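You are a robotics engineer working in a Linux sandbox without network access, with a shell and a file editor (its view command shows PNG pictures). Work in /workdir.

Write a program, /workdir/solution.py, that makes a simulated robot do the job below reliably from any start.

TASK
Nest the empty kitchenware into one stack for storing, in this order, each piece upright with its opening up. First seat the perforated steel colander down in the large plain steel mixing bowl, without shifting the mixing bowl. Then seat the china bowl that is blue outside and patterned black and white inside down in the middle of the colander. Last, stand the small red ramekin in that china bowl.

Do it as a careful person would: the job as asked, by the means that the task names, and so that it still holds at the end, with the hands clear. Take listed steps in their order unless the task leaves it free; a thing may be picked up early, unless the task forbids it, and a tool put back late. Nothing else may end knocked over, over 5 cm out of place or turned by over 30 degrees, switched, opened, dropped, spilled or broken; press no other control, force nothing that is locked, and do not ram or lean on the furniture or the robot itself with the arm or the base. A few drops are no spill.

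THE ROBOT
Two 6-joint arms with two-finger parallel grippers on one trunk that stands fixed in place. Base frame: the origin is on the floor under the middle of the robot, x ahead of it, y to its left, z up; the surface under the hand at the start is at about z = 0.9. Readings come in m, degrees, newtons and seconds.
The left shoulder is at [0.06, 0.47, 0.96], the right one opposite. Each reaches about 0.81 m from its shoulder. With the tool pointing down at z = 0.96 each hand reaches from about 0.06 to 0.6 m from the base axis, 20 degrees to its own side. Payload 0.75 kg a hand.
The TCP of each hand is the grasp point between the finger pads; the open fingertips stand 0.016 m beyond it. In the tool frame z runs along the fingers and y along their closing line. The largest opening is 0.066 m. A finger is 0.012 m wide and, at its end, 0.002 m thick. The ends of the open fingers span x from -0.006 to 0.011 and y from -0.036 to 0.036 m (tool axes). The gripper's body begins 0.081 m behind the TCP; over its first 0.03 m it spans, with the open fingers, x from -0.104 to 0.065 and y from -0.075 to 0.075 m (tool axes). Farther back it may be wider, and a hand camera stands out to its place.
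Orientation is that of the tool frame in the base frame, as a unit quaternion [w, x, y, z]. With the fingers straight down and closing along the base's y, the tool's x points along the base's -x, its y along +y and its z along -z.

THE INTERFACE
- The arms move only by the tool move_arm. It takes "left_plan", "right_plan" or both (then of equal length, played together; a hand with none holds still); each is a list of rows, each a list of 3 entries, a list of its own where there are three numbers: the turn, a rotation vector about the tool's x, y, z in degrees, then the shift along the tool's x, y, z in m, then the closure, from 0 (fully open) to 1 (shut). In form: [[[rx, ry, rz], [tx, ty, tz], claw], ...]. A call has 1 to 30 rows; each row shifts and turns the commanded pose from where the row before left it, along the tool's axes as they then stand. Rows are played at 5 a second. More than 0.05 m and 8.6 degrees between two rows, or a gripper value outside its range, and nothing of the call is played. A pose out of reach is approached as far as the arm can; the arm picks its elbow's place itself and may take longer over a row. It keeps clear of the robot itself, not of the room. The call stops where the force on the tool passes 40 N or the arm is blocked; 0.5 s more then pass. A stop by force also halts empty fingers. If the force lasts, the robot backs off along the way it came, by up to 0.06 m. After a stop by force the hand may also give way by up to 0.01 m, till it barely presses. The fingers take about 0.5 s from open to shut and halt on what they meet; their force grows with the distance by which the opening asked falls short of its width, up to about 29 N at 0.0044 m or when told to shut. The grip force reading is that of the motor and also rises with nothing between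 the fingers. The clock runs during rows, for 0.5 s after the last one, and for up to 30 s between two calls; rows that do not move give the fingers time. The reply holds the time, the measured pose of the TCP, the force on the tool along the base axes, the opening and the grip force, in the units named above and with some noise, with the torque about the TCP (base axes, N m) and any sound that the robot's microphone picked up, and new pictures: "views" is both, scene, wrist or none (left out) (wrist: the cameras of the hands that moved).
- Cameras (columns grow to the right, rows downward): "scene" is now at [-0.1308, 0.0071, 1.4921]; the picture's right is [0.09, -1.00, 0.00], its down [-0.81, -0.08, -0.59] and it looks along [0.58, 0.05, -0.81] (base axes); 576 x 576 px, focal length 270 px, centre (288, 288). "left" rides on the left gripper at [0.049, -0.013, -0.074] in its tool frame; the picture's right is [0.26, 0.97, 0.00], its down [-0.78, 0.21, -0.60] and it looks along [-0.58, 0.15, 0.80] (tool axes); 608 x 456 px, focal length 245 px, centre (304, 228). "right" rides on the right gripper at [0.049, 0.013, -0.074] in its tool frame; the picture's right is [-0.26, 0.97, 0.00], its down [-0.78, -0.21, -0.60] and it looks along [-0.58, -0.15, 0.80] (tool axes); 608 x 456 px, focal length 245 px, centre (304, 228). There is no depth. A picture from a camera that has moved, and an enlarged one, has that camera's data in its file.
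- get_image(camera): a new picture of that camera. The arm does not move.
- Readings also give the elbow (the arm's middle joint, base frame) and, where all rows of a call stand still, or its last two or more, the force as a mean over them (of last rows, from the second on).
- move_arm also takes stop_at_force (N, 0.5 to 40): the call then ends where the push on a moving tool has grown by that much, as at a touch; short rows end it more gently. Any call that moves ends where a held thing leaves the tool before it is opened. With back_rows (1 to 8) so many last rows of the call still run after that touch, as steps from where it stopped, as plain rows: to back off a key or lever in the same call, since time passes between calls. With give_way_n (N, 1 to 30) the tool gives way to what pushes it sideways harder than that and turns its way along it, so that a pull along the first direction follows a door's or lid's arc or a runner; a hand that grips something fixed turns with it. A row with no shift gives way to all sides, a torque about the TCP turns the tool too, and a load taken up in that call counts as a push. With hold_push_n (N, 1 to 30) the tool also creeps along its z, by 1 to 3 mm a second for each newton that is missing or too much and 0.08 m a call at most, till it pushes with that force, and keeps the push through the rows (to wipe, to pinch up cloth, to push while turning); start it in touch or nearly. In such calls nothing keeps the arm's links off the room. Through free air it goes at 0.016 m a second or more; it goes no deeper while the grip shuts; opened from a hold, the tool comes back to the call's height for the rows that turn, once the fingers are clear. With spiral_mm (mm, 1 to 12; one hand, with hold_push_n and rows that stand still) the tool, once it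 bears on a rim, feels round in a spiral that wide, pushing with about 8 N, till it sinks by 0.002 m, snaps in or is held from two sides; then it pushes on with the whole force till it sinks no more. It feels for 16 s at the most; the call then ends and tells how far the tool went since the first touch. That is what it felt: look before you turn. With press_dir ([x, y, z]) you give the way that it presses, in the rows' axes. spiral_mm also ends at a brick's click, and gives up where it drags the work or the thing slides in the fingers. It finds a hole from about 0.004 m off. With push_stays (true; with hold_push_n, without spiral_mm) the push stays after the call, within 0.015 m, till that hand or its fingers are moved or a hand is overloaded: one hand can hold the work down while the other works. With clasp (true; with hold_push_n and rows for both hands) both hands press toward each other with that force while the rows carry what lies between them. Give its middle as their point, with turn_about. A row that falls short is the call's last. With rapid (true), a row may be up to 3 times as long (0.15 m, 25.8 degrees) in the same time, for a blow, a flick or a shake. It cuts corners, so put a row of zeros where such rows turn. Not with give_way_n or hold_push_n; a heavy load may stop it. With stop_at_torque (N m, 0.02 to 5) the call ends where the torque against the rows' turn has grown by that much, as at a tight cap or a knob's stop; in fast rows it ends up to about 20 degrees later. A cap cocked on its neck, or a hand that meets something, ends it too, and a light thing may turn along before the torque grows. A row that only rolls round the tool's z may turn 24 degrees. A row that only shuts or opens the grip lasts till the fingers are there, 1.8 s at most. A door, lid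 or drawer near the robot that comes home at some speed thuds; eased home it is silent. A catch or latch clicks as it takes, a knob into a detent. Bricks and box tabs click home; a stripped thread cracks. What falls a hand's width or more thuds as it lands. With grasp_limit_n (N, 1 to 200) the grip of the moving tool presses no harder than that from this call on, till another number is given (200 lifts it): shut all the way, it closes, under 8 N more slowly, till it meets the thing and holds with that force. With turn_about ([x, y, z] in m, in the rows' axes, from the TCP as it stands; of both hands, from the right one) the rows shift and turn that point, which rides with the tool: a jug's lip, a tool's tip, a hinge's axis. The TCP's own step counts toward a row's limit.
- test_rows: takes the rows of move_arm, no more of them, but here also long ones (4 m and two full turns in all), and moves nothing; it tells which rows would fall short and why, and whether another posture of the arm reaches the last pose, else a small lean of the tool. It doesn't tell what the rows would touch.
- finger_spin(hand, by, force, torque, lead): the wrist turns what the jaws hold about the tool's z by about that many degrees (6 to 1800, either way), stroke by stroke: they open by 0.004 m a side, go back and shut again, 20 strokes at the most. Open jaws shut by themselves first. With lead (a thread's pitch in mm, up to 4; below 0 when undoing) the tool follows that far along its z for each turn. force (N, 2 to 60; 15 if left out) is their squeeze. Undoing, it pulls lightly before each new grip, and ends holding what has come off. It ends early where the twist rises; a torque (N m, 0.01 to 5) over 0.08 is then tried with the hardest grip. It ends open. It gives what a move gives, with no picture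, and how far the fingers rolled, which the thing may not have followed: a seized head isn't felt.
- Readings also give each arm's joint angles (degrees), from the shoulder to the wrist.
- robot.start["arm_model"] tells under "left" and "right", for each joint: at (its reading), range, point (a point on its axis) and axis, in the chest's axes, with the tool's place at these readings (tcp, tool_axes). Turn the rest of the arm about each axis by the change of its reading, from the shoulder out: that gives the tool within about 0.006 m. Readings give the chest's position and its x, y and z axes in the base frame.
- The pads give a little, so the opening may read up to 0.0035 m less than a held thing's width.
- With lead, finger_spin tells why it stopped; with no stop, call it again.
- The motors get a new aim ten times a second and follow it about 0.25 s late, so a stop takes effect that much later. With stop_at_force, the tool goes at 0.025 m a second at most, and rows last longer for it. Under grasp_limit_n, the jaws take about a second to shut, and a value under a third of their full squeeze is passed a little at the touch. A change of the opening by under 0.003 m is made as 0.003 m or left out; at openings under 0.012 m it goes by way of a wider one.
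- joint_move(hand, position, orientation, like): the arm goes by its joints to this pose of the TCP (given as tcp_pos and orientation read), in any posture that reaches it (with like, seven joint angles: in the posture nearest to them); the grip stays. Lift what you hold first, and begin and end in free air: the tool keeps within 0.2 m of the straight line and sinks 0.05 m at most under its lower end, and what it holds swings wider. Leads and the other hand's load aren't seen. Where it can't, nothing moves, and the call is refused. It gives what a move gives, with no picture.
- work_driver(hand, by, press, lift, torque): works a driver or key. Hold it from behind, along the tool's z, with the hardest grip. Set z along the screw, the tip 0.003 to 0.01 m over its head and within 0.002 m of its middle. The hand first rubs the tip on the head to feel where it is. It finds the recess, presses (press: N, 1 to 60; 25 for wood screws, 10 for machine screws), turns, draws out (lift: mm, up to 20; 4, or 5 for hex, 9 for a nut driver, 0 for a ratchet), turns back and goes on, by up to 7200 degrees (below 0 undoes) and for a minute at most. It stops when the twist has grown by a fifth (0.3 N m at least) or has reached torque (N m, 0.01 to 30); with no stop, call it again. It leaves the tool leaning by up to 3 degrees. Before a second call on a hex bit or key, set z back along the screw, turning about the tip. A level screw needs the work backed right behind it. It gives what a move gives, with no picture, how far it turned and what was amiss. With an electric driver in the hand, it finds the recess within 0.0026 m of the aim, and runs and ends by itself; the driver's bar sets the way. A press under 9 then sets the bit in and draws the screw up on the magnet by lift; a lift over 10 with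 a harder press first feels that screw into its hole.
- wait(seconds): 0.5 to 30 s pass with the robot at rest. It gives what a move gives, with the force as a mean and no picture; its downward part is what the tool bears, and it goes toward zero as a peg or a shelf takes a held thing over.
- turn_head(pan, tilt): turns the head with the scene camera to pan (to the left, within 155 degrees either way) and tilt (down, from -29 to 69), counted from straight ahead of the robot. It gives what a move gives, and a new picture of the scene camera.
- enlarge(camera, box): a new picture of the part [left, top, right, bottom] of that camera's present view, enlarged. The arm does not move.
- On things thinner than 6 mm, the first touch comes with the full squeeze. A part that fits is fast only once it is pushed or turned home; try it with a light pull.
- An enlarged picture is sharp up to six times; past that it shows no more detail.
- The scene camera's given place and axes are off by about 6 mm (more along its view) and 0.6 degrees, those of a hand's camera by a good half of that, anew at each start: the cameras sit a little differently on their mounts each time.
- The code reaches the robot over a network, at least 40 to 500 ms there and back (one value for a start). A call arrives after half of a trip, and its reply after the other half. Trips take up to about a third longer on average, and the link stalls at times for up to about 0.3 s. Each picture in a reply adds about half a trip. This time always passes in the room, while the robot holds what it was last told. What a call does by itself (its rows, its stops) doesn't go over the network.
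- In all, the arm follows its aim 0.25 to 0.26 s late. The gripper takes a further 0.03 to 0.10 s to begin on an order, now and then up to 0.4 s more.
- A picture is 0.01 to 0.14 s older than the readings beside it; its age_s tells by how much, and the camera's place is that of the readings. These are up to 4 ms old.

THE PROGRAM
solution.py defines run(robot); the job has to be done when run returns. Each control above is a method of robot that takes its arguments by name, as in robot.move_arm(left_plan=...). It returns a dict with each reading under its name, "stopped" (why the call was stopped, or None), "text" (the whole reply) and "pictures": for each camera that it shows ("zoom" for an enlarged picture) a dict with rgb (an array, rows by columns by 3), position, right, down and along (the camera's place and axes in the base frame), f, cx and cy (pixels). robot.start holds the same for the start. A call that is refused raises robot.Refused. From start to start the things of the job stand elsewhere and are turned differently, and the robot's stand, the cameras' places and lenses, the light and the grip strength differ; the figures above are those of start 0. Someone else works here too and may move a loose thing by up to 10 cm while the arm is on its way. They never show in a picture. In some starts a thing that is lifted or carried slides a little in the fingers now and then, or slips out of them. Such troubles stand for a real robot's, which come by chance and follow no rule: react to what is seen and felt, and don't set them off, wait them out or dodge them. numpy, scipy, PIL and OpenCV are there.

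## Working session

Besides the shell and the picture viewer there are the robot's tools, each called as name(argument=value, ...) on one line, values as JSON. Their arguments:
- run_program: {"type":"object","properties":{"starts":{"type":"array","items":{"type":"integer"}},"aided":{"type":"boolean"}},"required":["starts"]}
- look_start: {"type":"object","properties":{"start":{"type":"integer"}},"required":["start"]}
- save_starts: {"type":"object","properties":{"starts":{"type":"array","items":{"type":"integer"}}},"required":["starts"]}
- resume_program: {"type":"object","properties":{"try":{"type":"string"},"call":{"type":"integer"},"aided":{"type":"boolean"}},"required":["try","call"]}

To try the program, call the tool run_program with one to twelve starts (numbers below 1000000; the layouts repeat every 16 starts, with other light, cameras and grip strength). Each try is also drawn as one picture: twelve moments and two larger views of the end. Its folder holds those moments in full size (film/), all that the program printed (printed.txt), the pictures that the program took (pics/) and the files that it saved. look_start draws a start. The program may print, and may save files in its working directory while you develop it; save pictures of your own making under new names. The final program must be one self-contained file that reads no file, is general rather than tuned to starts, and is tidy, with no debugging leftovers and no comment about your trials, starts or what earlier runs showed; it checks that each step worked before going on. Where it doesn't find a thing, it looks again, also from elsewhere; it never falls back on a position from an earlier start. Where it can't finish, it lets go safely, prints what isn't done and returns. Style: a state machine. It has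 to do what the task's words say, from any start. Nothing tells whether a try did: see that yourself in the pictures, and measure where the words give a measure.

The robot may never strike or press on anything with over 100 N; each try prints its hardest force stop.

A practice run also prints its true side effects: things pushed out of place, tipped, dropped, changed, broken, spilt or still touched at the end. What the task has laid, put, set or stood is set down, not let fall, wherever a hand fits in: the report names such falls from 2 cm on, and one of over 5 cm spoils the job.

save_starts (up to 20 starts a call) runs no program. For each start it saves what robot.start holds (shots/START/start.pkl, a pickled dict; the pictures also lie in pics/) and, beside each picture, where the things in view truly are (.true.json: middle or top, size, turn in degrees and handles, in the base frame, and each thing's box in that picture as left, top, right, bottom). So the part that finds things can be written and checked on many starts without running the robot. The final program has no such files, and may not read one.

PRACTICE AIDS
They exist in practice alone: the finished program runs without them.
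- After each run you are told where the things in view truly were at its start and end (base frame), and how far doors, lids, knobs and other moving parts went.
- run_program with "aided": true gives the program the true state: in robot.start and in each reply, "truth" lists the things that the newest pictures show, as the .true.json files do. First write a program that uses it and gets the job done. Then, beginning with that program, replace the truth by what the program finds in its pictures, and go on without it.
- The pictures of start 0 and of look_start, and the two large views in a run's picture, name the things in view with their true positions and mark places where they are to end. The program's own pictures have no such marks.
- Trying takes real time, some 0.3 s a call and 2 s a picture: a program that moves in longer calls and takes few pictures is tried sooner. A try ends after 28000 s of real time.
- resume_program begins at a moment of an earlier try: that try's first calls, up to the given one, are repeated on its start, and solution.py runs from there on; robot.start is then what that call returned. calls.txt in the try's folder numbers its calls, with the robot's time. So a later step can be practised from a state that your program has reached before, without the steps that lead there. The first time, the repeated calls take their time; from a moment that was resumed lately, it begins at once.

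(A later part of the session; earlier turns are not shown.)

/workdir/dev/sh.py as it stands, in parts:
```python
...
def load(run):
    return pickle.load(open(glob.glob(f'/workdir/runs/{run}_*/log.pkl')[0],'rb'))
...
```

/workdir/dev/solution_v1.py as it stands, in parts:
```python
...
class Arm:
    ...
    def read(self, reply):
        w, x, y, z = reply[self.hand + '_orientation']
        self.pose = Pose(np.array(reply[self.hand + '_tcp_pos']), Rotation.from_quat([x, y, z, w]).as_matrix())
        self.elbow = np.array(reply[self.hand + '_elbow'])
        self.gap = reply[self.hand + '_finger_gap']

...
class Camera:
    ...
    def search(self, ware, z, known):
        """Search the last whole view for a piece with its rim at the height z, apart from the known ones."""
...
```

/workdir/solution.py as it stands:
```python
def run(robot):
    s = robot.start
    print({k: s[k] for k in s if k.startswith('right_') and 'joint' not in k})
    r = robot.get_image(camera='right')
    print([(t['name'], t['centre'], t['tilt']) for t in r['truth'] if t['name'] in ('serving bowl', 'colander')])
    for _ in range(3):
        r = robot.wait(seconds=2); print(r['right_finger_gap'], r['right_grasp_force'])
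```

```bash
cd /workdir/dev; cp solution_v1.py ../solution.py; cat > t33.py <<'E'
import glob,re,pickle,sys
rows=[]
for f in sorted(glob.glob('../runs/0[0-9][0-9]_*/dev.txt')):
    if int(f.split('/')[2][:3])<int(sys.argv[2]): continue
    try: log=pickle.load(open(f.replace('dev.txt','log.pkl'),'rb'))['log']
    except Exception: continue
    L=open(f).read().split('\n')
    for i,l in enumerate(L):
        if l.startswith('== grasp '+sys.argv[1]):
            g=[];gr=[];F=None
            for x in L[i+1:]:
                if x.startswith('==') and x.split()[1] in('release','recover'): break
                m=re.match(r'   #(\d+) ([lr]) .*gap=([\d.]+)',x)
                if m:
                    g.append(float(m.group(3)))
                    if F is None: F=log[int(m.group(1))][('left' if m.group(2)=='l' else 'right')+'_grasp_force']
                m=re.search(r'grip \[r (\d+) d (-?\d+) \[ *(-?\d+)\. +(-?\d+)',x)
                if m: gr.append((int(m.group(2)),int(m.group(3))))
            if len(g)>3: rows.append((F,f.split('/')[2].replace('start',''),g[:3]+g[-1:],gr[:2]))
for r in sorted(rows): print(*r)
E
python3 t33.py china 9
```

```text
21.4 010_47 [7.2, 7.4, 7.4, 7.4] [(25, 17), (26, 17)]
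22.9 011_62 [8.2, 9.2, 8.6, 8.0] [(25, 15), (22, 14)]
23.4 012_103 [2.3, 4.3, 5.5, 5.5] [(22, 25), (20, 30)]
24.1 010_2 [8.9, 8.6, 8.6, 8.6] [(24, 13), (23, 17)]
24.2 011_2 [7.3, 7.3, 7.3, 7.3] [(25, 15), (26, 15)]
24.8 011_17 [8.1, 7.4, 7.4, 7.4] [(24, 19), (24, 19)]
24.8 012_110 [9.1, 8.3, 8.0, 7.9] [(23, 22), (24, 22)]
25.0 010_17 [7.8, 7.5, 7.4, 7.4] [(24, 21), (23, 22)]
25.0 010_17 [8.5, 8.1, 8.2, 8.1] [(25, 20), (26, 20)]
25.1 010_6 [8.4, 7.4, 7.4, 7.4] [(27, 22), (25, 21)]
26.2 010_19 [8.3, 8.3, 8.3, 7.9] [(26, 14), (22, 12)]
26.5 009_19 [9.4, 8.6, 8.6, 8.6] [(28, 13), (28, 13)]
27.8 009_27 [8.3, 7.4, 7.4, 7.3] [(24, 21), (24, 21)]
27.8 012_106 [8.1, 8.1, 8.1, 8.1] [(25, 17), (25, 17)]
27.8 012_108 [7.6, 7.4, 7.4, 7.3] [(26, 20), (25, 23)]
28.0 011_22 [8.4, 8.4, 8.1, 2.7] [(25, 18), (27, 19)]
28.0 015_108 [7.4, 7.3, 7.4, 30.4] [(26, 20)]
28.1 009_38 [2.3, 3.6, 3.6, 3.2] [(25, 15), (26, 13)]
28.1 015_106 [8.3, 8.1, 8.1, 29.9] [(25, 18)]
29.1 012_39 [6.8, 6.8, 6.8, 6.8] [(25, 16), (26, 13)]
29.2 010_39 [6.8, 6.8, 7.2, 6.8] [(25, 16), (23, 16)]
30.1 010_46 [8.2, 7.4, 7.4, 7.4] [(24, 20), (24, 19)]
30.2 009_46 [9.4, 9.0, 9.0, 8.6] [(23, 21), (24, 14)]
30.4 011_46 [8.2, 7.4, 7.4, 7.4] [(25, 19), (25, 14)]
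32.5 015_100 [8.0, 7.3, 7.3, 7.3] [(26, 20), (26, 21)]
32.6 012_100 [7.7, 7.3, 7.3, 7.3] [(25, 21), (25, 22)]
32.7 011_72 [6.7, 2.5, 2.5, 0.0] [(25, 17), (25, 19)]
32.7 015_102 [7.8, 7.6, 7.6, 7.6] [(27, 11), (26, 20)]
32.7 015_102 [8.0, 7.1, 7.3, 7.1] [(26, 20), (26, 16)]
32.7 015_104 [8.1, 8.1, 8.1, 30.2] [(25, 17)]
32.8 009_29 [8.6, 8.6, 8.1, 7.9] [(25, 20), (25, 19)]
32.8 012_107 [6.7, 7.0, 7.0, 6.7] [(25, 15), (25, 15)]
32.9 009_26 [7.3, 6.5, 3.0, 3.0] [(26, 15), (26, 17)]
32.9 011_29 [7.6, 7.4, 7.4, 7.2] [(24, 20), (25, 20)]
33.0 009_21 [8.6, 7.3, 7.3, 7.3] [(25, 20), (25, 19)]
33.0 012_102 [8.2, 8.0, 8.0, 8.0] [(27, 11), (25, 18)]
33.0 012_104 [7.8, 7.9, 7.9, 7.8] [(25, 16), (25, 16)]
33.1 009_24 [7.6, 7.2, 7.4, 7.2] [(26, 18), (26, 18)]
33.1 012_101 [7.4, 7.4, 7.4, 7.3] [(25, 21), (24, 22)]
33.2 009_54 [7.9, 7.6, 7.6, 7.6] [(26, 13), (25, 17)]
33.2 012_105 [8.3, 8.1, 8.3, 8.1] [(26, 18), (25, 18)]
33.2 012_109 [8.9, 7.8, 7.8, 7.4] [(26, 21), (29, 9)]
33.3 009_25 [6.9, 6.9, 6.9, 6.9] [(25, 17), (25, 17)]
33.4 015_101 [7.6, 7.4, 7.4, 7.2] [(25, 21), (25, 22)]
33.4 015_105 [8.3, 8.1, 8.1, 30.1] [(26, 19)]
33.5 010_4 [8.0, 7.4, 7.4, 7.4] [(26, 21), (26, 20)]
```

```bash
cd /workdir; wc -l dev/p*.py solution.py; cat dev/p5_job.py
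```

```text
   196 dev/p1_base.py
   230 dev/p2_vision.py
   186 dev/p3_arm.py
   158 dev/p4_plan.py
   513 dev/p5_job.py
  1283 solution.py
  2566 total


# ---------------------------------------------------------------- the cameras

HEAD_POSES = ((0, 48), (-25, 48), (25, 48))
SCOUTED = ((0.55, 0.3), (0.62, 0.0), (0.35, 0.0))     # places that a hand camera looks at, on its own side

Sighting = namedtuple('Sighting', 'rim handles')


def steel_sighting(view, ware, rim):
    """A sighting of this steel piece, or None if the rim is another's: only the colander has handles."""
    handles, strength = find_handles(view, COLANDER, rim)
    if (strength > 0.38) != bool(ware.handle) or not looks_like_steel(view, ware, rim):
        return None
    return Sighting(rim, handles if ware.handle else None)


class Camera:
    """A camera, with a correction of its given place and axes."""
    doubt = 1.0                 # how far off it is without that, against the scene camera

    def __init__(self, robot, name, arms):
        self.robot, self.name, self.arms = robot, name, arms
        self.correction = UNMOVED
        self.whole = None

    def view(self, picture):
        """A view in which the arms are left out."""
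        view = View(picture)
        for arm in self.arms:
            if arm.hand == self.name:
                for part in arm.parts()[:2]:
                    view.hide(view.cover(part, 0.0015))
        view.move(self.correction)
        for arm in self.arms:
            if arm.hand != self.name:
                for part in arm.parts():
                    if view.depth(part).min() > 0.05:
                        view.hide(view.cover(part, 0.005))
        return view

    def zoom(self, points, margin):
        """An enlarged view of these points and margin (m) round them."""
        size = np.array(self.whole.free.shape[::-1])
        pixels = self.whole.pixel(points)
        low, high = pixels.min(0), pixels.max(0)
        half = (high - low).max() / 2 + margin * self.whole.focal / self.whole.depth(points).mean()
        half = np.clip(half, size.max() / 12, size.min() / 2)
        middle = np.clip((low + high) / 2, half, size - half)
        corners = [int(round(value)) for value in np.r_[middle - half, middle + half]]
        return self.view(self.robot.enlarge(camera=self.name, box=corners)['pictures']['zoom'])

    def align(self, seen, true):
        """Correct the camera so that a rim that it has seen comes to lie where it truly is."""
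        righting = swing(seen.axis, true.axis)
        motion = Pose(true.centre - righting @ seen.centre, righting)
        self.correction = chained(motion, self.correction)
        self.whole.move(motion)

    def levelled(self, rim, z):
        """Where a rim is that is known to be level and at the height z, whatever the camera's own tilt."""
        eye = self.whole.eye
        return Rim(self.whole.at_height(eye + swing(rim.axis, UP) @ (rim.centre - eye), z), UP)

    def examine(self, ware, place, known):
        """What a close look, past the known pieces, shows of this piece standing upright about a place, or None."""
        guess = Rim(place, UP)
        if not self.whole.frames(rim_points(ware, guess)):
            return None
        view = self.zoom(rim_points(ware, guess), 0.035)
        for other in known:
            if level_distance(other.rim.centre, view.eye) < level_distance(place, view.eye):
                view = view.past(*other)
        rim = fit_rim([view], ware, guess, 0.016, 2.0 * self.doubt, strict=True)
        if not rim or degrees_between(rim.axis, UP) > 7 * self.doubt:
            return None
        if abs((view.eye[2] - place[2]) / (view.eye[2] - rim.centre[2]) - 1) > 0.06 * self.doubt:
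            return None
        if not ware.colour:
            return steel_sighting(view, ware, rim)
        return Sighting(rim, None) if colour_match(view, ware, rim.centre[None], rim.axis)[0] > 0.3 else None

    def search(self, ware, z, known):
        """Search the last whole view for a piece with its rim at the height z, apart from the known ones."""
        for place in likely_places(self.whole, ware, z, WORK_AREA, 4):
            if all(level_distance(place, rim.centre) > other.radius for other, rim in known):
                sighting = self.examine(ware, place, known)
                if sighting:
                    return sighting
        return None


class Head(Camera):
    def face(self, pan, tilt):
        self.whole = self.view(self.robot.turn_head(pan=pan, tilt=tilt)['pictures'][self.name])


class HandCamera(Camera):
    """Its correction holds only until its arm moves."""
    doubt = 1.8

    def look(self):
        self.correction = UNMOVED
        self.whole = self.view(self.robot.get_image(camera=self.name)['pictures'][self.name])
        return self.whole


# ---------------------------------------------------------------- the job

MAX_SETBACKS = 7                # for one piece
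ON_COUNTER = (0.008, 0.008, 0.002)      # how far off the place of a standing thing may be, along x, y and z
TOUCHDOWN = 0.005               # a piece this near its seat is let go
MOST_DROP = 0.045               # where the hand fits no deeper into the stack, it is let go up to this high
TIPS_GAP = 0.004                # of fingers that are used to push
PRESS = 0.005                   # how far they are aimed beyond what they push on
LOOSE_GAP = 0.022               # the fingers open no wider before they have begun to rise out of the stack


class Job:
    """The state machine. Each state is a method that returns the next state; a Setback leads to recover."""

    def __init__(self, robot):
        self.robot = robot
        self.arms = [Arm(robot, hand) for hand in ('left', 'right')]
        self.head = Head(robot, 'scene', self.arms)
        self.hand_cameras = {arm: HandCamera(robot, arm.hand, self.arms) for arm in self.arms}
        self.stack = []             # what is nested so far, from the mixing bowl up
        self.witnesses = []         # the cameras that are lined up on the stack
        self.setbacks = 0
        self.ware = MIXING_BOWL     # the piece whose turn it is
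        self.rim = None             # where it was found
        self.arm = None             # the arm that moves it
        self.pinch = None           # the plan for taking it
        self.pickup = None          # the tool's pose when it took the piece
        self.grip = None            # the tool's true pose in the piece's rim frame
        self.read_grip = None       # the same for the tool's pose as it is read
        self.side = None            # the bearing of the pinch over the stack

    def run(self):
        state = self.survey
        while state and self.setbacks <= MAX_SETBACKS + 3:
            try:
                state = state()
            except (Setback, self.robot.Refused) as problem:
                print(f'{self.ware.name}: {problem}')
                self.setbacks += 1
                state = self.recover
        left = [ware.name for ware in ORDER[max(1, len(self.stack)):]]
        print(f'Not done: nesting the {", the ".join(left)}.' if left else 'All pieces are nested.')

    @property
    def landmark(self):
        """The piece that has the top rim of the stack."""
        return self.stack[:2][-1]

    @property
    def seat(self):
        return seat_in(self.stack[-1], self.ware)

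    # ------------------------------------------------------------ looking

    def look_round(self, ware, z, known):
        """Look from the head for an upright piece with its rim at the height z."""
        for pan, tilt in HEAD_POSES:
            self.head.face(pan, tilt)
            sighting = self.head.search(ware, z, known)
            if sighting:
                return sighting._replace(rim=Rim(self.head.whole.at_height(sighting.rim.centre, z), UP))
        return None

    def scout(self, ware, z, known):
        """Look for it with the hand cameras; a Setback if they don't see it either."""
        for arm in reversed(self.arms):
            camera = self.hand_cameras[arm]
            for x, y in SCOUTED:
                arm.travel([arm.lookout(np.array([x, arm.sign * y, z]))], 0.04)
                camera.look()
                sighting = camera.search(ware, z, known)
                if sighting:
                    break
            arm.park()
            if sighting:
                return sighting._replace(rim=camera.levelled(sighting.rim, z))
        raise Setback(f'the {ware.name} is not to be seen')

    def find(self, ware, z, known=()):
        return self.look_round(ware, z, known) or self.scout(ware, z, known)

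    def look_into_stack(self):
        """The present piece, if it lies in the stack already."""
        self.head.face(*HEAD_POSES[0])
        self.witnesses = [self.head]
        return self.sighting_in_stack(self.stack_views(self.seat))

    def sighting_in_stack(self, views):
        seat = self.seat
        rim = self.fit_in_stack(views, seat, 0.008, 4.0, strict=True)
        if not rim or np.linalg.norm(rim.centre - seat.centre) > 0.06 or rim.centre[2] < seat.centre[2] - 0.015:
            return None
        return Sighting(rim, None) if self.ware.colour else steel_sighting(views[0], self.ware, rim)

    def rim_from_hand(self):
        """The present piece, as the camera of the hand that hovers over it places it."""
        view = self.hand_cameras[self.arm].look()
        rim = fit_rim([view], self.ware, self.rim, 0.014, 3.5, strict=not self.setbacks)
        if not rim or np.linalg.norm(rim.centre - self.rim.centre) > 0.035:
            raise Setback('it is not where it was')
        return rim

    def landmark_from_head(self):
        ware, rim = self.landmark
        self.head.face(*HEAD_POSES[0])
        return fit_rim([self.head.zoom(rim_points(ware, rim), 0.03)], ware, rim, ON_COUNTER, 1.0)

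    def shift_stack(self, rim):
        """Take note of where the landmark now is."""
        shift = (rim.centre - self.landmark.rim.centre) * [1, 1, 0]
        self.stack = [Standing(ware, Rim(old.centre + shift, old.axis)) for ware, old in self.stack]

    def stack_views(self, rim):
        """Close views of the stack and of the present piece about this pose."""
        points = np.concatenate([rim_points(*self.landmark), rim_points(self.ware, rim)])
        return [camera.zoom(points, 0.025) for camera in self.witnesses]

    def fit_in_stack(self, views, guess, shift, tilt, strict=False):
        """The present piece, over or in the stack; searched for more widely if it isn't near the guess."""
        views = [view.into(*self.landmark) for view in views]
        return (fit_rim(views, self.ware, guess, shift, tilt, least=0.15, strict=strict)
                or fit_rim(views, self.ware, guess, 0.025, 14.0, strict=strict))

    def fit_landmark(self, views, rim, guess, tilt):
        """The landmark, as it shows past the present piece."""
        views = [view.past(self.ware, rim) for view in views]
        return fit_rim(views, self.landmark.ware, guess, ON_COUNTER, tilt, least=0.15)

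    def is_seated(self, rim):
        """Whether the present piece is upright and down in the middle; judged more mildly after several setbacks."""
        tilt, miss = (9, 0.015) if self.setbacks < 3 else (15, 0.025)
        off = foot_of(self.ware, rim) - foot_of(self.ware, self.seat)
        return degrees_between(rim.axis, UP) < tilt and np.linalg.norm(off) < miss

    # ------------------------------------------------------------ holding

    def pinch_pose(self, rim):
        return chained(rim_frame(rim, self.pinch.outward), self.pinch.astride)

    def grip_on(self, rim):
        pose = self.arm.pose
        return chained(inverse(rim_frame(rim, pose.p - rim.centre)), pose)

    def held_frame(self, grip):
        return chained(self.arm.pose, inverse(grip))

    def check_hold(self):
        if not self.arm.holding:
            raise Setback('it is not in the fingers')

    def feel(self):
        """Measure with the hand camera how the piece sits in the fingers; it mostly pivots about the pinch."""
        self.check_hold()
        view, frame = self.hand_cameras[self.arm].look(), self.held_frame(self.pinch.grip)
        pivot = frame.p + self.ware.radius * frame.R[:, 0]
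        for shift, tilt in ((0.003, 6.0), (0.008, 14.0)):
            rim = fit_rim([view], self.ware, rim_of(frame), shift, tilt, least=0.1, pivot=pivot)
            if rim:
                change = chained(inverse(self.grip), self.grip_on(rim))
                self.grip, self.read_grip = chained(self.grip, change), chained(self.read_grip, change)
                return

    def seating(self, side=None):
        return plan_seating(self.arm, self.ware, self.pinch.body, self.grip, self.read_grip, self.stack, side)

    def raise_piece(self):
        self.arm.travel(rise_over(self.arm, self.ware, self.read_grip, self.stack), 0.014)

    def swing_to(self, place, side):
        self.arm.travel(swing_over(self.arm, self.ware, self.read_grip, place, side, top_of(self.stack)), 0.022)

    def put_back(self):
        """Set the held piece down where it was taken."""
        home = chained(self.pickup, inverse(self.pinch.grip))
        self.raise_piece()
        self.swing_to(home.p, bearing(home.R[:, 0]))
        self.feel()
        with suppress(Setback):
            for height, step in ((0.025, 0.014), (0.0, 0.004)):
                frame = Pose(home.p + height * UP, home.R)
                self.arm.steer([carrying(self.arm, self.ware, self.grip, frame, 0)], step)

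    def let_go(self):
        """Open the fingers a little, draw them off the rim and take the hand away."""
        arm = self.arm
        if arm.opening == 0:
            arm.set_gap(min(self.ware.release_gap, LOOSE_GAP))
            if self.ware.release_gap > LOOSE_GAP:
                arm.steer([backed(arm.pose, 0.016)], 0.006)
                arm.set_gap(self.ware.release_gap)
        rise = top_of(self.stack) + 0.1 - arm.pose.p[2]
        if rise > 0:
            steps = ((0.014, 0.006, 0), (0.04, 0.006, 0), (0.04, max(0.02, rise - 0.04), EASE))
            poses = []
            for back, up, ease in steps:
                pose = Pose(backed(arm.pose, back).p + up * UP, arm.pose.R)
                poses.append(arm.leant(pose, backed(pose, -TIP).p, ease))
            arm.steer(poses[:2], 0.008)
            arm.travel(poses[2:], 0.02)
        arm.park()

    def park(self):
        for arm in self.arms:
            arm.park()

    # ------------------------------------------------------------ states

    def survey(self):
        """Find the mixing bowl, and level the scene camera on it."""
        self.park()
        z = COUNTER_Z + MIXING_BOWL.height
        guess = self.find(MIXING_BOWL, z).rim
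        seen = fit_rim([self.head.zoom(rim_points(MIXING_BOWL, guess), 0.03)], MIXING_BOWL, guess, 0.016, 2.0)
        if not seen:
            raise Setback('it does not show from the head')
        self.stack = [Standing(MIXING_BOWL, self.head.levelled(seen, z))]
        self.head.align(seen, self.landmark.rim)
        return self.next_piece

    def next_piece(self):
        """Take the hands away and turn to the first piece that is not nested yet."""
        self.park()
        if len(self.stack) == len(ORDER):
            return None
        if self.ware is not ORDER[len(self.stack)]:
            self.ware, self.rim, self.pinch, self.setbacks = ORDER[len(self.stack)], None, None, 0
        return self.locate

    def locate(self):
        """Find the piece, and choose the hand and the pinch for it."""
        ware = self.ware
        sighting = self.rim and self.look_into_stack()
        self.rim, handles = sighting or self.find(ware, COUNTER_Z + ware.height, self.stack)
        if self.is_seated(self.rim):
            return self.inspect
        if sighting and ware is not COLANDER:
            return self.straighten
        failed = self.pinch if self.setbacks >= 3 else None
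        pinches = [plan_pinch(arm, ware, self.rim, handles, self.stack, failed) for arm in self.arms]
        if not any(pinches):
            raise Setback('no hand reaches it')
        self.pinch = min(filter(None, pinches), key=lambda pinch: pinch.cost)
        self.arm = self.pinch.arm
        return self.sight_stack

    def sight_stack(self):
        """Line up the scene camera and the camera of the free hand on the stack."""
        seen = self.landmark_from_head()
        if not seen:
            print('The stack is not where it was.')
            ware, last = self.landmark
            self.shift_stack(self.find(ware, last.centre[2]).rim)
            seen = self.landmark_from_head()
        if seen:
            self.shift_stack(seen)
        self.witnesses = [self.head]
        ware, rim = self.landmark
        free_arm, = (arm for arm in self.arms if arm is not self.arm)
        free_arm.travel([free_arm.lookout(rim.centre)], 0.04)
        camera = self.hand_cameras[free_arm]
        seen = fit_rim([camera.look()], ware, rim, 0.025, 3.0)
        seen = seen and fit_rim([camera.zoom(rim_points(ware, seen), 0.03)], ware, seen, 0.008, 2.0)
        if seen:
            camera.align(seen, rim)
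            self.witnesses.append(camera)
        return self.approach

    def approach(self):
        """Bring the open fingers over the place of the pinch."""
        arm = self.arm
        hover = backed(self.pinch_pose(self.rim), self.ware.pinch_depth + HOVER)
        above = hover.p + max(0.03, top_of(self.stack) + 0.1 - hover.p[2]) * UP
        arm.opening = self.pinch.gap
        arm.travel([arm.leant(Pose(above, hover.R), above), hover])
        return self.close_in

    def close_in(self):
        """Find the rim with the hand camera and put the fingers astride it."""
        arm = self.arm
        rim = self.rim_from_hand()
        goal = self.pinch_pose(rim)
        arm.steer([backed(goal, self.ware.pinch_depth + 0.015), backed(goal, 0.008)], 0.012)
        arm.steer([goal], 0.006)
        if np.linalg.norm(arm.pose.p - goal.p) > 0.012:
            raise Setback('the fingers did not get round its rim')
        self.grip = self.pinch.grip
        self.read_grip = Pose(self.grip.p + (rim.centre - self.rim.centre) * UP, self.grip.R)
        return self.grasp

    def grasp(self):
        """Shut the fingers on the wall."""
        self.pickup = self.arm.pose
        self.arm.set_gap(0.0)
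        self.check_hold()
        return self.lift

    def lift(self):
        """Raise the piece, and check that it is still well in the fingers."""
        self.raise_piece()
        self.feel()
        if backed(self.grip, -TIP).p[2] > -0.4 * self.ware.pinch_depth:
            raise Setback('it has slid in the fingers')
        return self.carry

    def carry(self):
        """Bring the piece over the stack."""
        self.side = self.seating().side
        self.swing_to(self.seat.centre, self.side)
        self.feel()
        return self.lower

    def lower(self):
        """Lower the piece in ever shorter steps, measuring it and the stack after each, until it is down."""
        arm, ware = self.arm, self.ware
        error = None                # the tool's true pose, in the frame of the one that is read
        landings = 0
        for _ in range(14):
            self.check_hold()
            guess = rim_of(self.held_frame(self.read_grip))
            views = self.stack_views(guess)
            rim = self.fit_in_stack(views, guess, 0.006 if error else 0.014, 3.0)
            if error and not (rim and np.linalg.norm(rim.centre - guess.centre) < 0.012 + 0.2 * ware.radius):
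                rim = guess         # the hand hides it, so the arm's readings must do
            if not rim:
                raise Setback('it does not show over the stack')
            self.read_grip = self.grip_on(rim)
            error = error or chained(inverse(self.read_grip), self.grip)
            self.grip = chained(self.read_grip, error)
            seen = self.fit_landmark(views, rim, self.landmark.rim, 0.5)
            if not seen and foot_of(ware, rim)[2] > top_of(self.stack) and self.setbacks < 3:
                raise Setback('the stack does not show under it')
            nudged = seen and level_distance(seen.centre, self.landmark.rim.centre) > 0.002
            if nudged:
                self.shift_stack(seen)
            seating = self.seating(self.side)
            height = foot_of(ware, rim)[2] - foot_of(ware, rim_of(seating.frame))[2]
            if height < (0.009 if nudged else TOUCHDOWN) or landings == 4:
                break
            landings += height < 0.011
            left = 0.43 * height if height >= 0.011 else 0.002
            aim = Pose(seating.frame.p + left * UP, seating.frame.R)
            goal = carrying(arm, ware, self.read_grip, aim, min(EASE, left / 4))
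            arm.steer([goal], np.clip(height / 8, 0.004, 0.014))
        if height + seating.rise > MOST_DROP:
            raise Setback('it does not go down into the stack')
        return self.release

    def release(self):
        """Leave the piece in the stack."""
        self.let_go()
        return self.inspect

    def inspect(self):
        """Check that the piece is seated, and see how the stack has settled under it."""
        views = self.stack_views(self.seat)
        sighting = self.sighting_in_stack(views)
        if not sighting:
            raise Setback('it does not show in the stack')
        rim, before = sighting.rim, self.landmark.rim
        under = Rim(np.r_[rim.centre[:2], before.centre[2]], before.axis)
        seen = self.fit_landmark(views, rim, before, 2.0) or self.fit_landmark(views, rim, under, 2.0)
        if seen:
            if level_distance(seen.centre, before.centre) > 0.015:
                print('The mixing bowl has shifted.')
            self.shift_stack(seen)
            if self.landmark.ware is COLANDER:
                self.stack[1] = Standing(COLANDER, seen)
        if not self.is_seated(rim):
            raise Setback('it sits crooked in the stack')
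        self.stack.append(Standing(self.ware, rim))
        return self.next_piece

    def straighten(self):
        """Draw a piece that lies crooked in the stack to the middle, with the fingertips on its floor."""
        ware = self.ware
        arm = self.arm = min(self.arms, key=lambda arm: level_distance(arm.shoulder, self.seat.centre))
        start, end = (foot_of(ware, rim) + ware.floor_at(0) * rim.axis for rim in (self.rim, self.seat))
        for point in (start, end):
            if headroom(placed(arm.pointing(point), hand_points(TIPS_GAP)), self.stack, 0.0) < -PRESS:
                raise Setback('it lies crooked where no hand fits in')
        hover, above = (arm.pointing(np.r_[start[:2], top_of(self.stack) + rise], EASE) for rise in (HOVER, 0.085))
        arm.opening = TIPS_GAP
        arm.travel([above, hover])
        offset = foot_of(ware, self.rim_from_hand()) - foot_of(ware, self.rim)
        start, end = start + offset, end + offset
        arm.steer([arm.pointing(start + rise * UP) for rise in (0.06, 0.015)], 0.012)
        arm.steer([arm.pointing(point - PRESS * UP) for point in (start, end)], 0.003)
        arm.travel([arm.pointing(end + 0.06 * UP), above], 0.012)
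        arm.park()
        return self.inspect

    def recover(self):
        """Empty the hand and take it away; then begin anew with the piece, or give up."""
        if self.arm:
            if self.arm.holding:
                self.put_back()
            self.let_go()
        if self.setbacks > MAX_SETBACKS:
            self.park()
            return None
        return self.next_piece if self.stack else self.survey


def run(robot):
    Job(robot).run()
```

```bash
cd /workdir; cat dev/p1_base.py dev/p3_arm.py
```

```text
"""Nest the colander, the china bowl and the ramekin in the steel mixing bowl.

Every piece is round, so it is found by fitting its rim to a picture, and it is
carried by a pinch on its rim. The states of the job are

    survey -> next_piece -> locate -> sight_stack -> approach -> close_in -> grasp
           -> lift -> carry -> lower -> release -> inspect -> next_piece

with straighten for a piece that lies crooked in the stack, and recover after any step that fails.
"""
from collections import namedtuple
from contextlib import suppress
from copy import copy
from dataclasses import dataclass
from itertools import combinations, product

import cv2
import numpy as np
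from scipy.spatial.transform import Rotation

UP = np.array([0.0, 0.0, 1.0])
COUNTER_Z = 0.9
WORK_AREA = ((0.17, 0.86), (-0.75, 0.66))       # x and y limits of the search
FULL_GAP = 0.066
TIP = 0.016                     # fingertips beyond the TCP

Rim = namedtuple('Rim', 'centre axis')      # middle of a piece's rim, and its up direction
Pose = namedtuple('Pose', 'p R')            # place, and axes as columns
Standing = namedtuple('Standing', 'ware rim')
UNMOVED = Pose(np.zeros(3), np.eye(3))

# A round edge, depth under the rim. It shows from where the way to the eye has more than
# the given share of the direction (outward, upward).
Ring = namedtuple('Ring', 'radius depth outward upward share', defaults=(0.0, 0.0, 0.0, -1.0))


@dataclass(frozen=True)
class Ware:
    """A round vessel. Lengths in m, heights from its foot, angles in degrees."""
    name: str
    rings: tuple                # the edges that a camera sees
    wall: tuple                 # (radius, height) of the outside, from the foot to the rim
    hollow: tuple               # the same for the inside
    pinch_depth: float = 0.0    # of the fingertips under the rim
    pinch_lean: float = 0.0     # of the fingers from the piece's axis, with the wall
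    thickness: float = 0.0      # of the wall
    release_gap: float = 0.0    # how far the fingers open inside the stack
    colour: str = ''            # of the outside, if it is not steel
    handle: tuple = ()          # (outward, sideways) along the wire of one of two handles

    @property
    def radius(self):
        return self.wall[-1][0]

    @property
    def height(self):
        return self.wall[-1][1]

    @property
    def extent(self):
        return max([self.radius] + [np.hypot(*corner) for corner in self.handle])

    def radius_at(self, height):
        radii, heights = np.transpose(self.wall)
        return np.interp(height, heights, radii)

    def floor_at(self, radius):
        return np.interp(radius, *np.transpose(self.hollow))


MIXING_BOWL = Ware(
    'mixing bowl', rings=(Ring(0.1298), Ring(0.1215, 0.004, -0.45, 0.89, 0.4)),
    wall=((0.047, 0), (0.063, 0.01), (0.085, 0.03), (0.102, 0.055), (0.115, 0.085), (0.1225, 0.12), (0.13, 0.125)),
    hollow=((0.045, 0.002), (0.06, 0.0095), (0.083, 0.03), (0.1, 0.055), (0.113, 0.085), (0.121, 0.121),
            (0.128, 0.125)))
COLANDER = Ware(
    'colander', rings=(Ring(0.1203), Ring(0.1122, 0.004, -0.45, 0.89, 0.4)),
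    wall=((0.06, 0), (0.056, 0.02), (0.082, 0.04), (0.096, 0.06), (0.107, 0.085), (0.113, 0.12), (0.12, 0.125)),
    hollow=((0.05, 0.023), (0.077, 0.04), (0.091, 0.06), (0.102, 0.085), (0.111, 0.121), (0.118, 0.125)),
    pinch_depth=0.026, pinch_lean=14, thickness=0.002, release_gap=0.034,
    handle=((0.12, -0.032), (0.142, -0.026), (0.147, -0.019), (0.147, 0.019), (0.142, 0.026), (0.12, 0.032)))
CHINA_BOWL = Ware(
    'china bowl', rings=(Ring(0.0925),),
    wall=((0.04, 0), (0.045, 0.006), (0.064, 0.02), (0.079, 0.036), (0.089, 0.055), (0.094, 0.075)),
    hollow=((0.04, 0.0065), (0.058, 0.02), (0.074, 0.036), (0.085, 0.055), (0.091, 0.075)),
    pinch_depth=0.026, pinch_lean=16, thickness=0.004, release_gap=0.014, colour='blue')
RAMEKIN = Ware(
    'ramekin', rings=(Ring(0.043), Ring(0.0418, 0.046, 1.0, 0.0, 0.15)),
    wall=((0.04, 0), (0.043, 0.005), (0.045, 0.046)),
    hollow=((0.036, 0.005), (0.041, 0.046)),
    pinch_depth=0.018, pinch_lean=4, thickness=0.005, release_gap=0.018, colour='red')
ORDER = (MIXING_BOWL, COLANDER, CHINA_BOWL, RAMEKIN)


# ---------------------------------------------------------------- geometry

def unit(v):
    return v / np.maximum(np.linalg.norm(v, axis=-1, keepdims=True), 1e-12)


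def dot(a, b):
    return np.sum(a * b, axis=-1)


def level_distance(a, b):
    return np.linalg.norm((a - b)[..., :2], axis=-1)


def turn(vector):
    return Rotation.from_rotvec(vector).as_matrix()


def turn_vector(matrix):
    return Rotation.from_matrix(matrix).as_rotvec()


def degrees_between(a, b):
    return np.degrees(np.arccos(np.clip(dot(a, b), -1, 1)))


def swing(a, b):
    """The least rotation that takes the direction a to b."""
    return turn(unit(np.cross(a, b)) * np.radians(degrees_between(a, b)))


def wrapped(angle):
    return (angle + np.pi) % (2 * np.pi) - np.pi


def bearing(vector):
    return np.arctan2(vector[1], vector[0])


def heading(angle):
    return np.array([np.cos(angle), np.sin(angle), 0.0])


def round_angles(count):
    return np.arange(count) * 2 * np.pi / count


def plane_axes(axis):
    """Two directions across an axis; the base's x and y for an upright one."""
    first = unit(np.cross([0.0, 1.0, 1e-6], axis))
    return first, np.cross(axis, first)


def spokes(axis, angles):
    """Directions across one axis or many, at these angles round it."""
    first, second = plane_axes(axis)
    return np.cos(angles)[:, None] * first[..., None, :] + np.sin(angles)[:, None] * second[..., None, :]


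def placed(pose, points):
    return pose.p + points @ pose.R.T


def chained(outer, inner):
    return Pose(placed(outer, inner.p), outer.R @ inner.R)


def inverse(pose):
    return Pose(-pose.R.T @ pose.p, pose.R.T)


def rim_of(frame):
    return Rim(frame.p, frame.R[:, 2])


def rim_frame(rim, outward):
    """The frame at the middle of a rim, with z along its axis and x toward the pinch."""
    x = unit(outward - rim.axis * (outward @ rim.axis))
    return Pose(rim.centre, np.column_stack([x, np.cross(rim.axis, x), rim.axis]))


def foot_of(ware, rim):
    return rim.centre - ware.height * rim.axis


def rim_points(ware, rim):
    return rim.centre + ware.extent * spokes(rim.axis, round_angles(24))


def ware_points(ware):
    """Points all over the outside of a piece, in its rim frame."""
    heights = np.unique(np.r_[np.arange(0, ware.height, 0.005), np.array(ware.wall)[:, 1]])
    rings = ware.radius_at(heights)[:, None, None] * spokes(UP, round_angles(36))
    return (rings + (heights - ware.height)[:, None, None] * UP).reshape(-1, 3)


def handle_points(ware, angle):
    """Points along the wire of both handles in the rim frame, if one of them is at this angle from its x."""
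    corners = np.array(ware.handle)
    wire = np.concatenate([np.linspace(a, b, 6, endpoint=False) for a, b in zip(corners, corners[1:])])[2:]
    wire = np.concatenate([wire, -wire])
    return wire[:, :1] * heading(angle) + wire[:, 1:] * heading(angle + np.pi / 2) - 0.005 * UP


# ---------------------------------------------------------------- the arms

EMPTY_GAP = 0.0007              # shut fingers that read less hold nothing
EASE = 0.015                    # reach kept in hand where it can be: a straight arm reads its friction as a large force


def box(xs, ys, zs):
    return np.array(list(product(xs, ys, zs)), float)


def fingers(gap):
    """Corners of the two wedge-shaped fingers in the tool frame."""
    corners = np.concatenate([box((-0.004, 0.009), (0, 0.002), (TIP,)),
                              box((-0.028, 0.028), (0.005, 0.026), (-0.052,)),
                              box((-0.02, 0.02), (0.007, 0.026), (-0.08,))]) + [0, gap / 2, 0]
    return corners, corners * [1, -1, 1]


GRIPPER_BODY = (box((-0.021, 0.021), (-0.077, 0.077), (-0.079, -0.107)),        # rail
                box((0.02, 0.064), (-0.025, 0.025), (-0.074, -0.1)),            # hand camera
                box((-0.124, -0.04), (-0.025, 0.025), (-0.096, -0.145)),        # bracket opposite it
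                box((-0.04, 0.04), (-0.035, 0.035), (-0.107, -0.22)))           # wrist


def hand_points(gap):
    """Points all over the gripper, in the tool frame."""
    points = [np.linspace(a, b, 25 if max(a[2], b[2]) > 0 else 7)
              for part in fingers(gap) + GRIPPER_BODY for a, b in combinations(part, 2)]
    points = np.unique(np.concatenate(points).round(4), axis=0)
    return points[np.unique((points / [0.006, 0.002, 0.003]).round(), axis=0, return_index=True)[1]]


def opening_points(gap):
    """The same, with the way that the fingertips take as they open to this gap."""
    passed = np.concatenate([hand_points(part * gap) for part in (0.25, 0.5, 0.75)])
    return np.concatenate([hand_points(gap), passed[passed[:, 2] > TIP - 0.005]])


def backed(pose, distance):
    """The pose drawn back along the fingers."""
    return Pose(pose.p - distance * pose.R[:, 2], pose.R)


class Setback(Exception):
    """A step did not work."""


class Arm:
    """One arm: what it reaches, what it last read, and moves through poses of the TCP."""

    def __init__(self, robot, hand):
        self.robot, self.hand = robot, hand
        self.sign = 1 if hand == 'left' else -1
        model = robot.start['arm_model'][hand]
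        shoulder, elbow, wrist = (np.array(model['point'][joint]) for joint in (1, 3, 5))
        self.shoulder = robot.start['chest position'] + shoulder @ np.array(robot.start['chest axes'])
        self.upper_length, self.fore_length = np.linalg.norm(elbow - shoulder), np.linalg.norm(wrist - elbow)
        self.hand_length = np.linalg.norm(model['tcp'] - wrist)
        self.most_bend, self.most_roll = (np.radians(model['range'][joint][1]) for joint in (5, 6))
        self.reserve = 0.017            # kept from the ends of the reach
        self.rest = Pose(self.shoulder + [0.24, 0, 0.2], np.diag([-1.0, 1.0, -1.0]))
        self.read(robot.start)
        self.aim = self.pose            # the commanded pose
        self.opening = FULL_GAP         # the commanded gap

    def read(self, reply):
        w, x, y, z = reply[self.hand + '_orientation']
        self.pose = Pose(np.array(reply[self.hand + '_tcp_pos']), Rotation.from_quat([x, y, z, w]).as_matrix())
        self.elbow = np.array(reply[self.hand + '_elbow'])
        self.gap = reply[self.hand + '_finger_gap']

    @property
    def holding(self):
        return self.opening == 0 and self.gap > EMPTY_GAP

    def wrist(self, pose):
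        return pose.p - self.hand_length * pose.R[:, 2]

    def forearm(self, pose):
        """The direction of the forearm for this pose, with the elbow up."""
        line = self.wrist(pose) - self.shoulder
        distance = np.linalg.norm(line)
        cosine = (distance ** 2 + self.fore_length ** 2 - self.upper_length ** 2) / (2 * distance * self.fore_length)
        return turn(np.arccos(min(cosine, 1)) * heading(bearing(line) + np.pi / 2)) @ line / distance

    def overreach(self, pose):
        """By how much a pose is too far away or bends the wrist too far; below zero if it is within reach."""
        stretch = np.linalg.norm(self.wrist(pose) - self.shoulder) - self.upper_length - self.fore_length
        bend = np.arccos(self.forearm(pose) @ pose.R[:, 2]) - self.most_bend
        return max(stretch, bend * self.hand_length) + self.reserve

    def roll(self, pose):
        """How far the hand is rolled about its fingers, as a share of what the wrist allows."""
        hinge = np.cross(self.forearm(pose), pose.R[:, 2]) @ pose.R
        return abs(np.arctan2(hinge[0], hinge[1])) / self.most_roll

    def crowds_shoulder(self, pose):
        rail = placed(pose, GRIPPER_BODY[0])
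        return level_distance(rail, self.shoulder).min() < 0.11 and rail[:, 2].min() < self.shoulder[2] + 0.15

    def leant(self, pose, pivot, ease=EASE):
        """The pose, turned about a point so that the wrist comes toward the shoulder, until it is within reach."""
        step = turn(np.radians(1.0) * heading(bearing(self.shoulder - pivot) + np.pi / 2))
        for _ in range(50):
            if self.overreach(pose) <= -ease:
                break
            pose = Pose(pivot + step @ (pose.p - pivot), step @ pose.R)
        return pose

    def pointing(self, point, ease=EASE / 3):
        """The pose with the fingertips at a point and the fingers as steep as the reach allows."""
        upright = turn(bearing(point - self.shoulder) * UP) @ self.rest.R
        return self.leant(Pose(point + TIP * UP, upright), point, ease)

    def lookout(self, target):
        """A pose on this arm's side from which the hand camera looks down on a place."""
        inward = heading(bearing(self.shoulder - target))
        distance = np.clip(level_distance(self.shoulder, target) - 0.2, 0.1, 0.36)
        for height in np.arange(1.36, 1.2, -0.01):
            pitch = min(np.arctan2(height - target[2], distance) + np.radians(22), np.radians(100))
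            along, sideways = -np.cos(pitch) * inward - np.sin(pitch) * UP, np.cross(inward, UP)
            axes = np.column_stack([np.cross(sideways, along), sideways, along])
            pose = Pose(target + distance * inward + (height - target[2]) * UP + axes @ [-0.05, 0, 0.075], axes)
            if self.overreach(pose) < -EASE:
                break
        return pose

    def parts(self):
        """The gripper and the forearm as convex bodies."""
        forearm = np.concatenate([joint + box(*[(-0.035, 0.035)] * 3) for joint in (self.wrist(self.pose), self.elbow)])
        return [placed(self.pose, part) for part in fingers(self.gap) + GRIPPER_BODY] + [forearm]

    def row(self, goal):
        step = chained(inverse(self.aim), goal)
        self.aim = goal
        return [np.degrees(turn_vector(step.R)).tolist(), step.p.tolist(), 1 - self.opening / FULL_GAP]

    def play(self, poses):
        """Command these poses, one a row."""
        for first in range(0, len(poses), 30):
            before = self.aim
            try:
                reply = self.robot.move_arm(**{self.hand + '_plan': [self.row(p) for p in poses[first:first + 30]]})
            except self.robot.Refused as refusal:
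                self.aim = before
                raise Setback(f'a move was refused: {refusal}')
            self.read(reply)
            if reply['stopped'] or 'out of reach' in reply['text']:
                slipped = self.opening == 0 and not self.holding
                if not slipped and self.overreach(self.pose) > -2 * EASE:
                    self.reserve += EASE / 2
                self.aim = self.pose
                raise Setback(f'a move ended early: {reply["stopped"] or "out of reach"}')

    def travel(self, goals, step=0.03):
        """Go through poses at up to step m a row, easing in and out, and keeping within reach on the way."""
        path = [self.aim] + goals
        turns = [turn_vector(a.R.T @ b.R) for a, b in zip(path, path[1:])]
        marks = np.cumsum([0] + [max(np.linalg.norm(b.p - a.p) / step,
                                     np.degrees(np.linalg.norm(spin)) / min(6.5, 300 * step), 1e-6)
                                 for a, b, spin in zip(path, path[1:], turns)])
        speeds = np.ones(int(np.ceil(marks[-1])) + 1)
        speeds[[0, -1]] = 0.5
        poses = []
        for mark in np.cumsum(speeds) / speeds.sum() * marks[-1]:
            leg = min(np.searchsorted(marks, mark), len(goals)) - 1
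            part = (mark - marks[leg]) / (marks[leg + 1] - marks[leg])
            a, b = path[leg], path[leg + 1]
            pose = Pose(a.p + part * (b.p - a.p), a.R @ turn(part * turns[leg]))
            poses.append(self.leant(pose, pose.p, -EASE / 2))
        self.play(poses + poses[-1:])

    def steer(self, goals, step):
        """Travel with the command as far beyond each goal as the soft arm now trails it."""
        lead, twist = np.clip(self.aim.p - self.pose.p, -0.035, 0.035), self.aim.R @ self.pose.R.T
        self.travel([Pose(goal.p + lead, twist @ goal.R) for goal in goals], step)

    def set_gap(self, opening):
        self.opening = opening
        self.play([self.aim] * 5)

    def park(self):
        if np.linalg.norm(self.aim.p - self.rest.p) > 0.01:
            self.travel([self.rest], 0.04)
```

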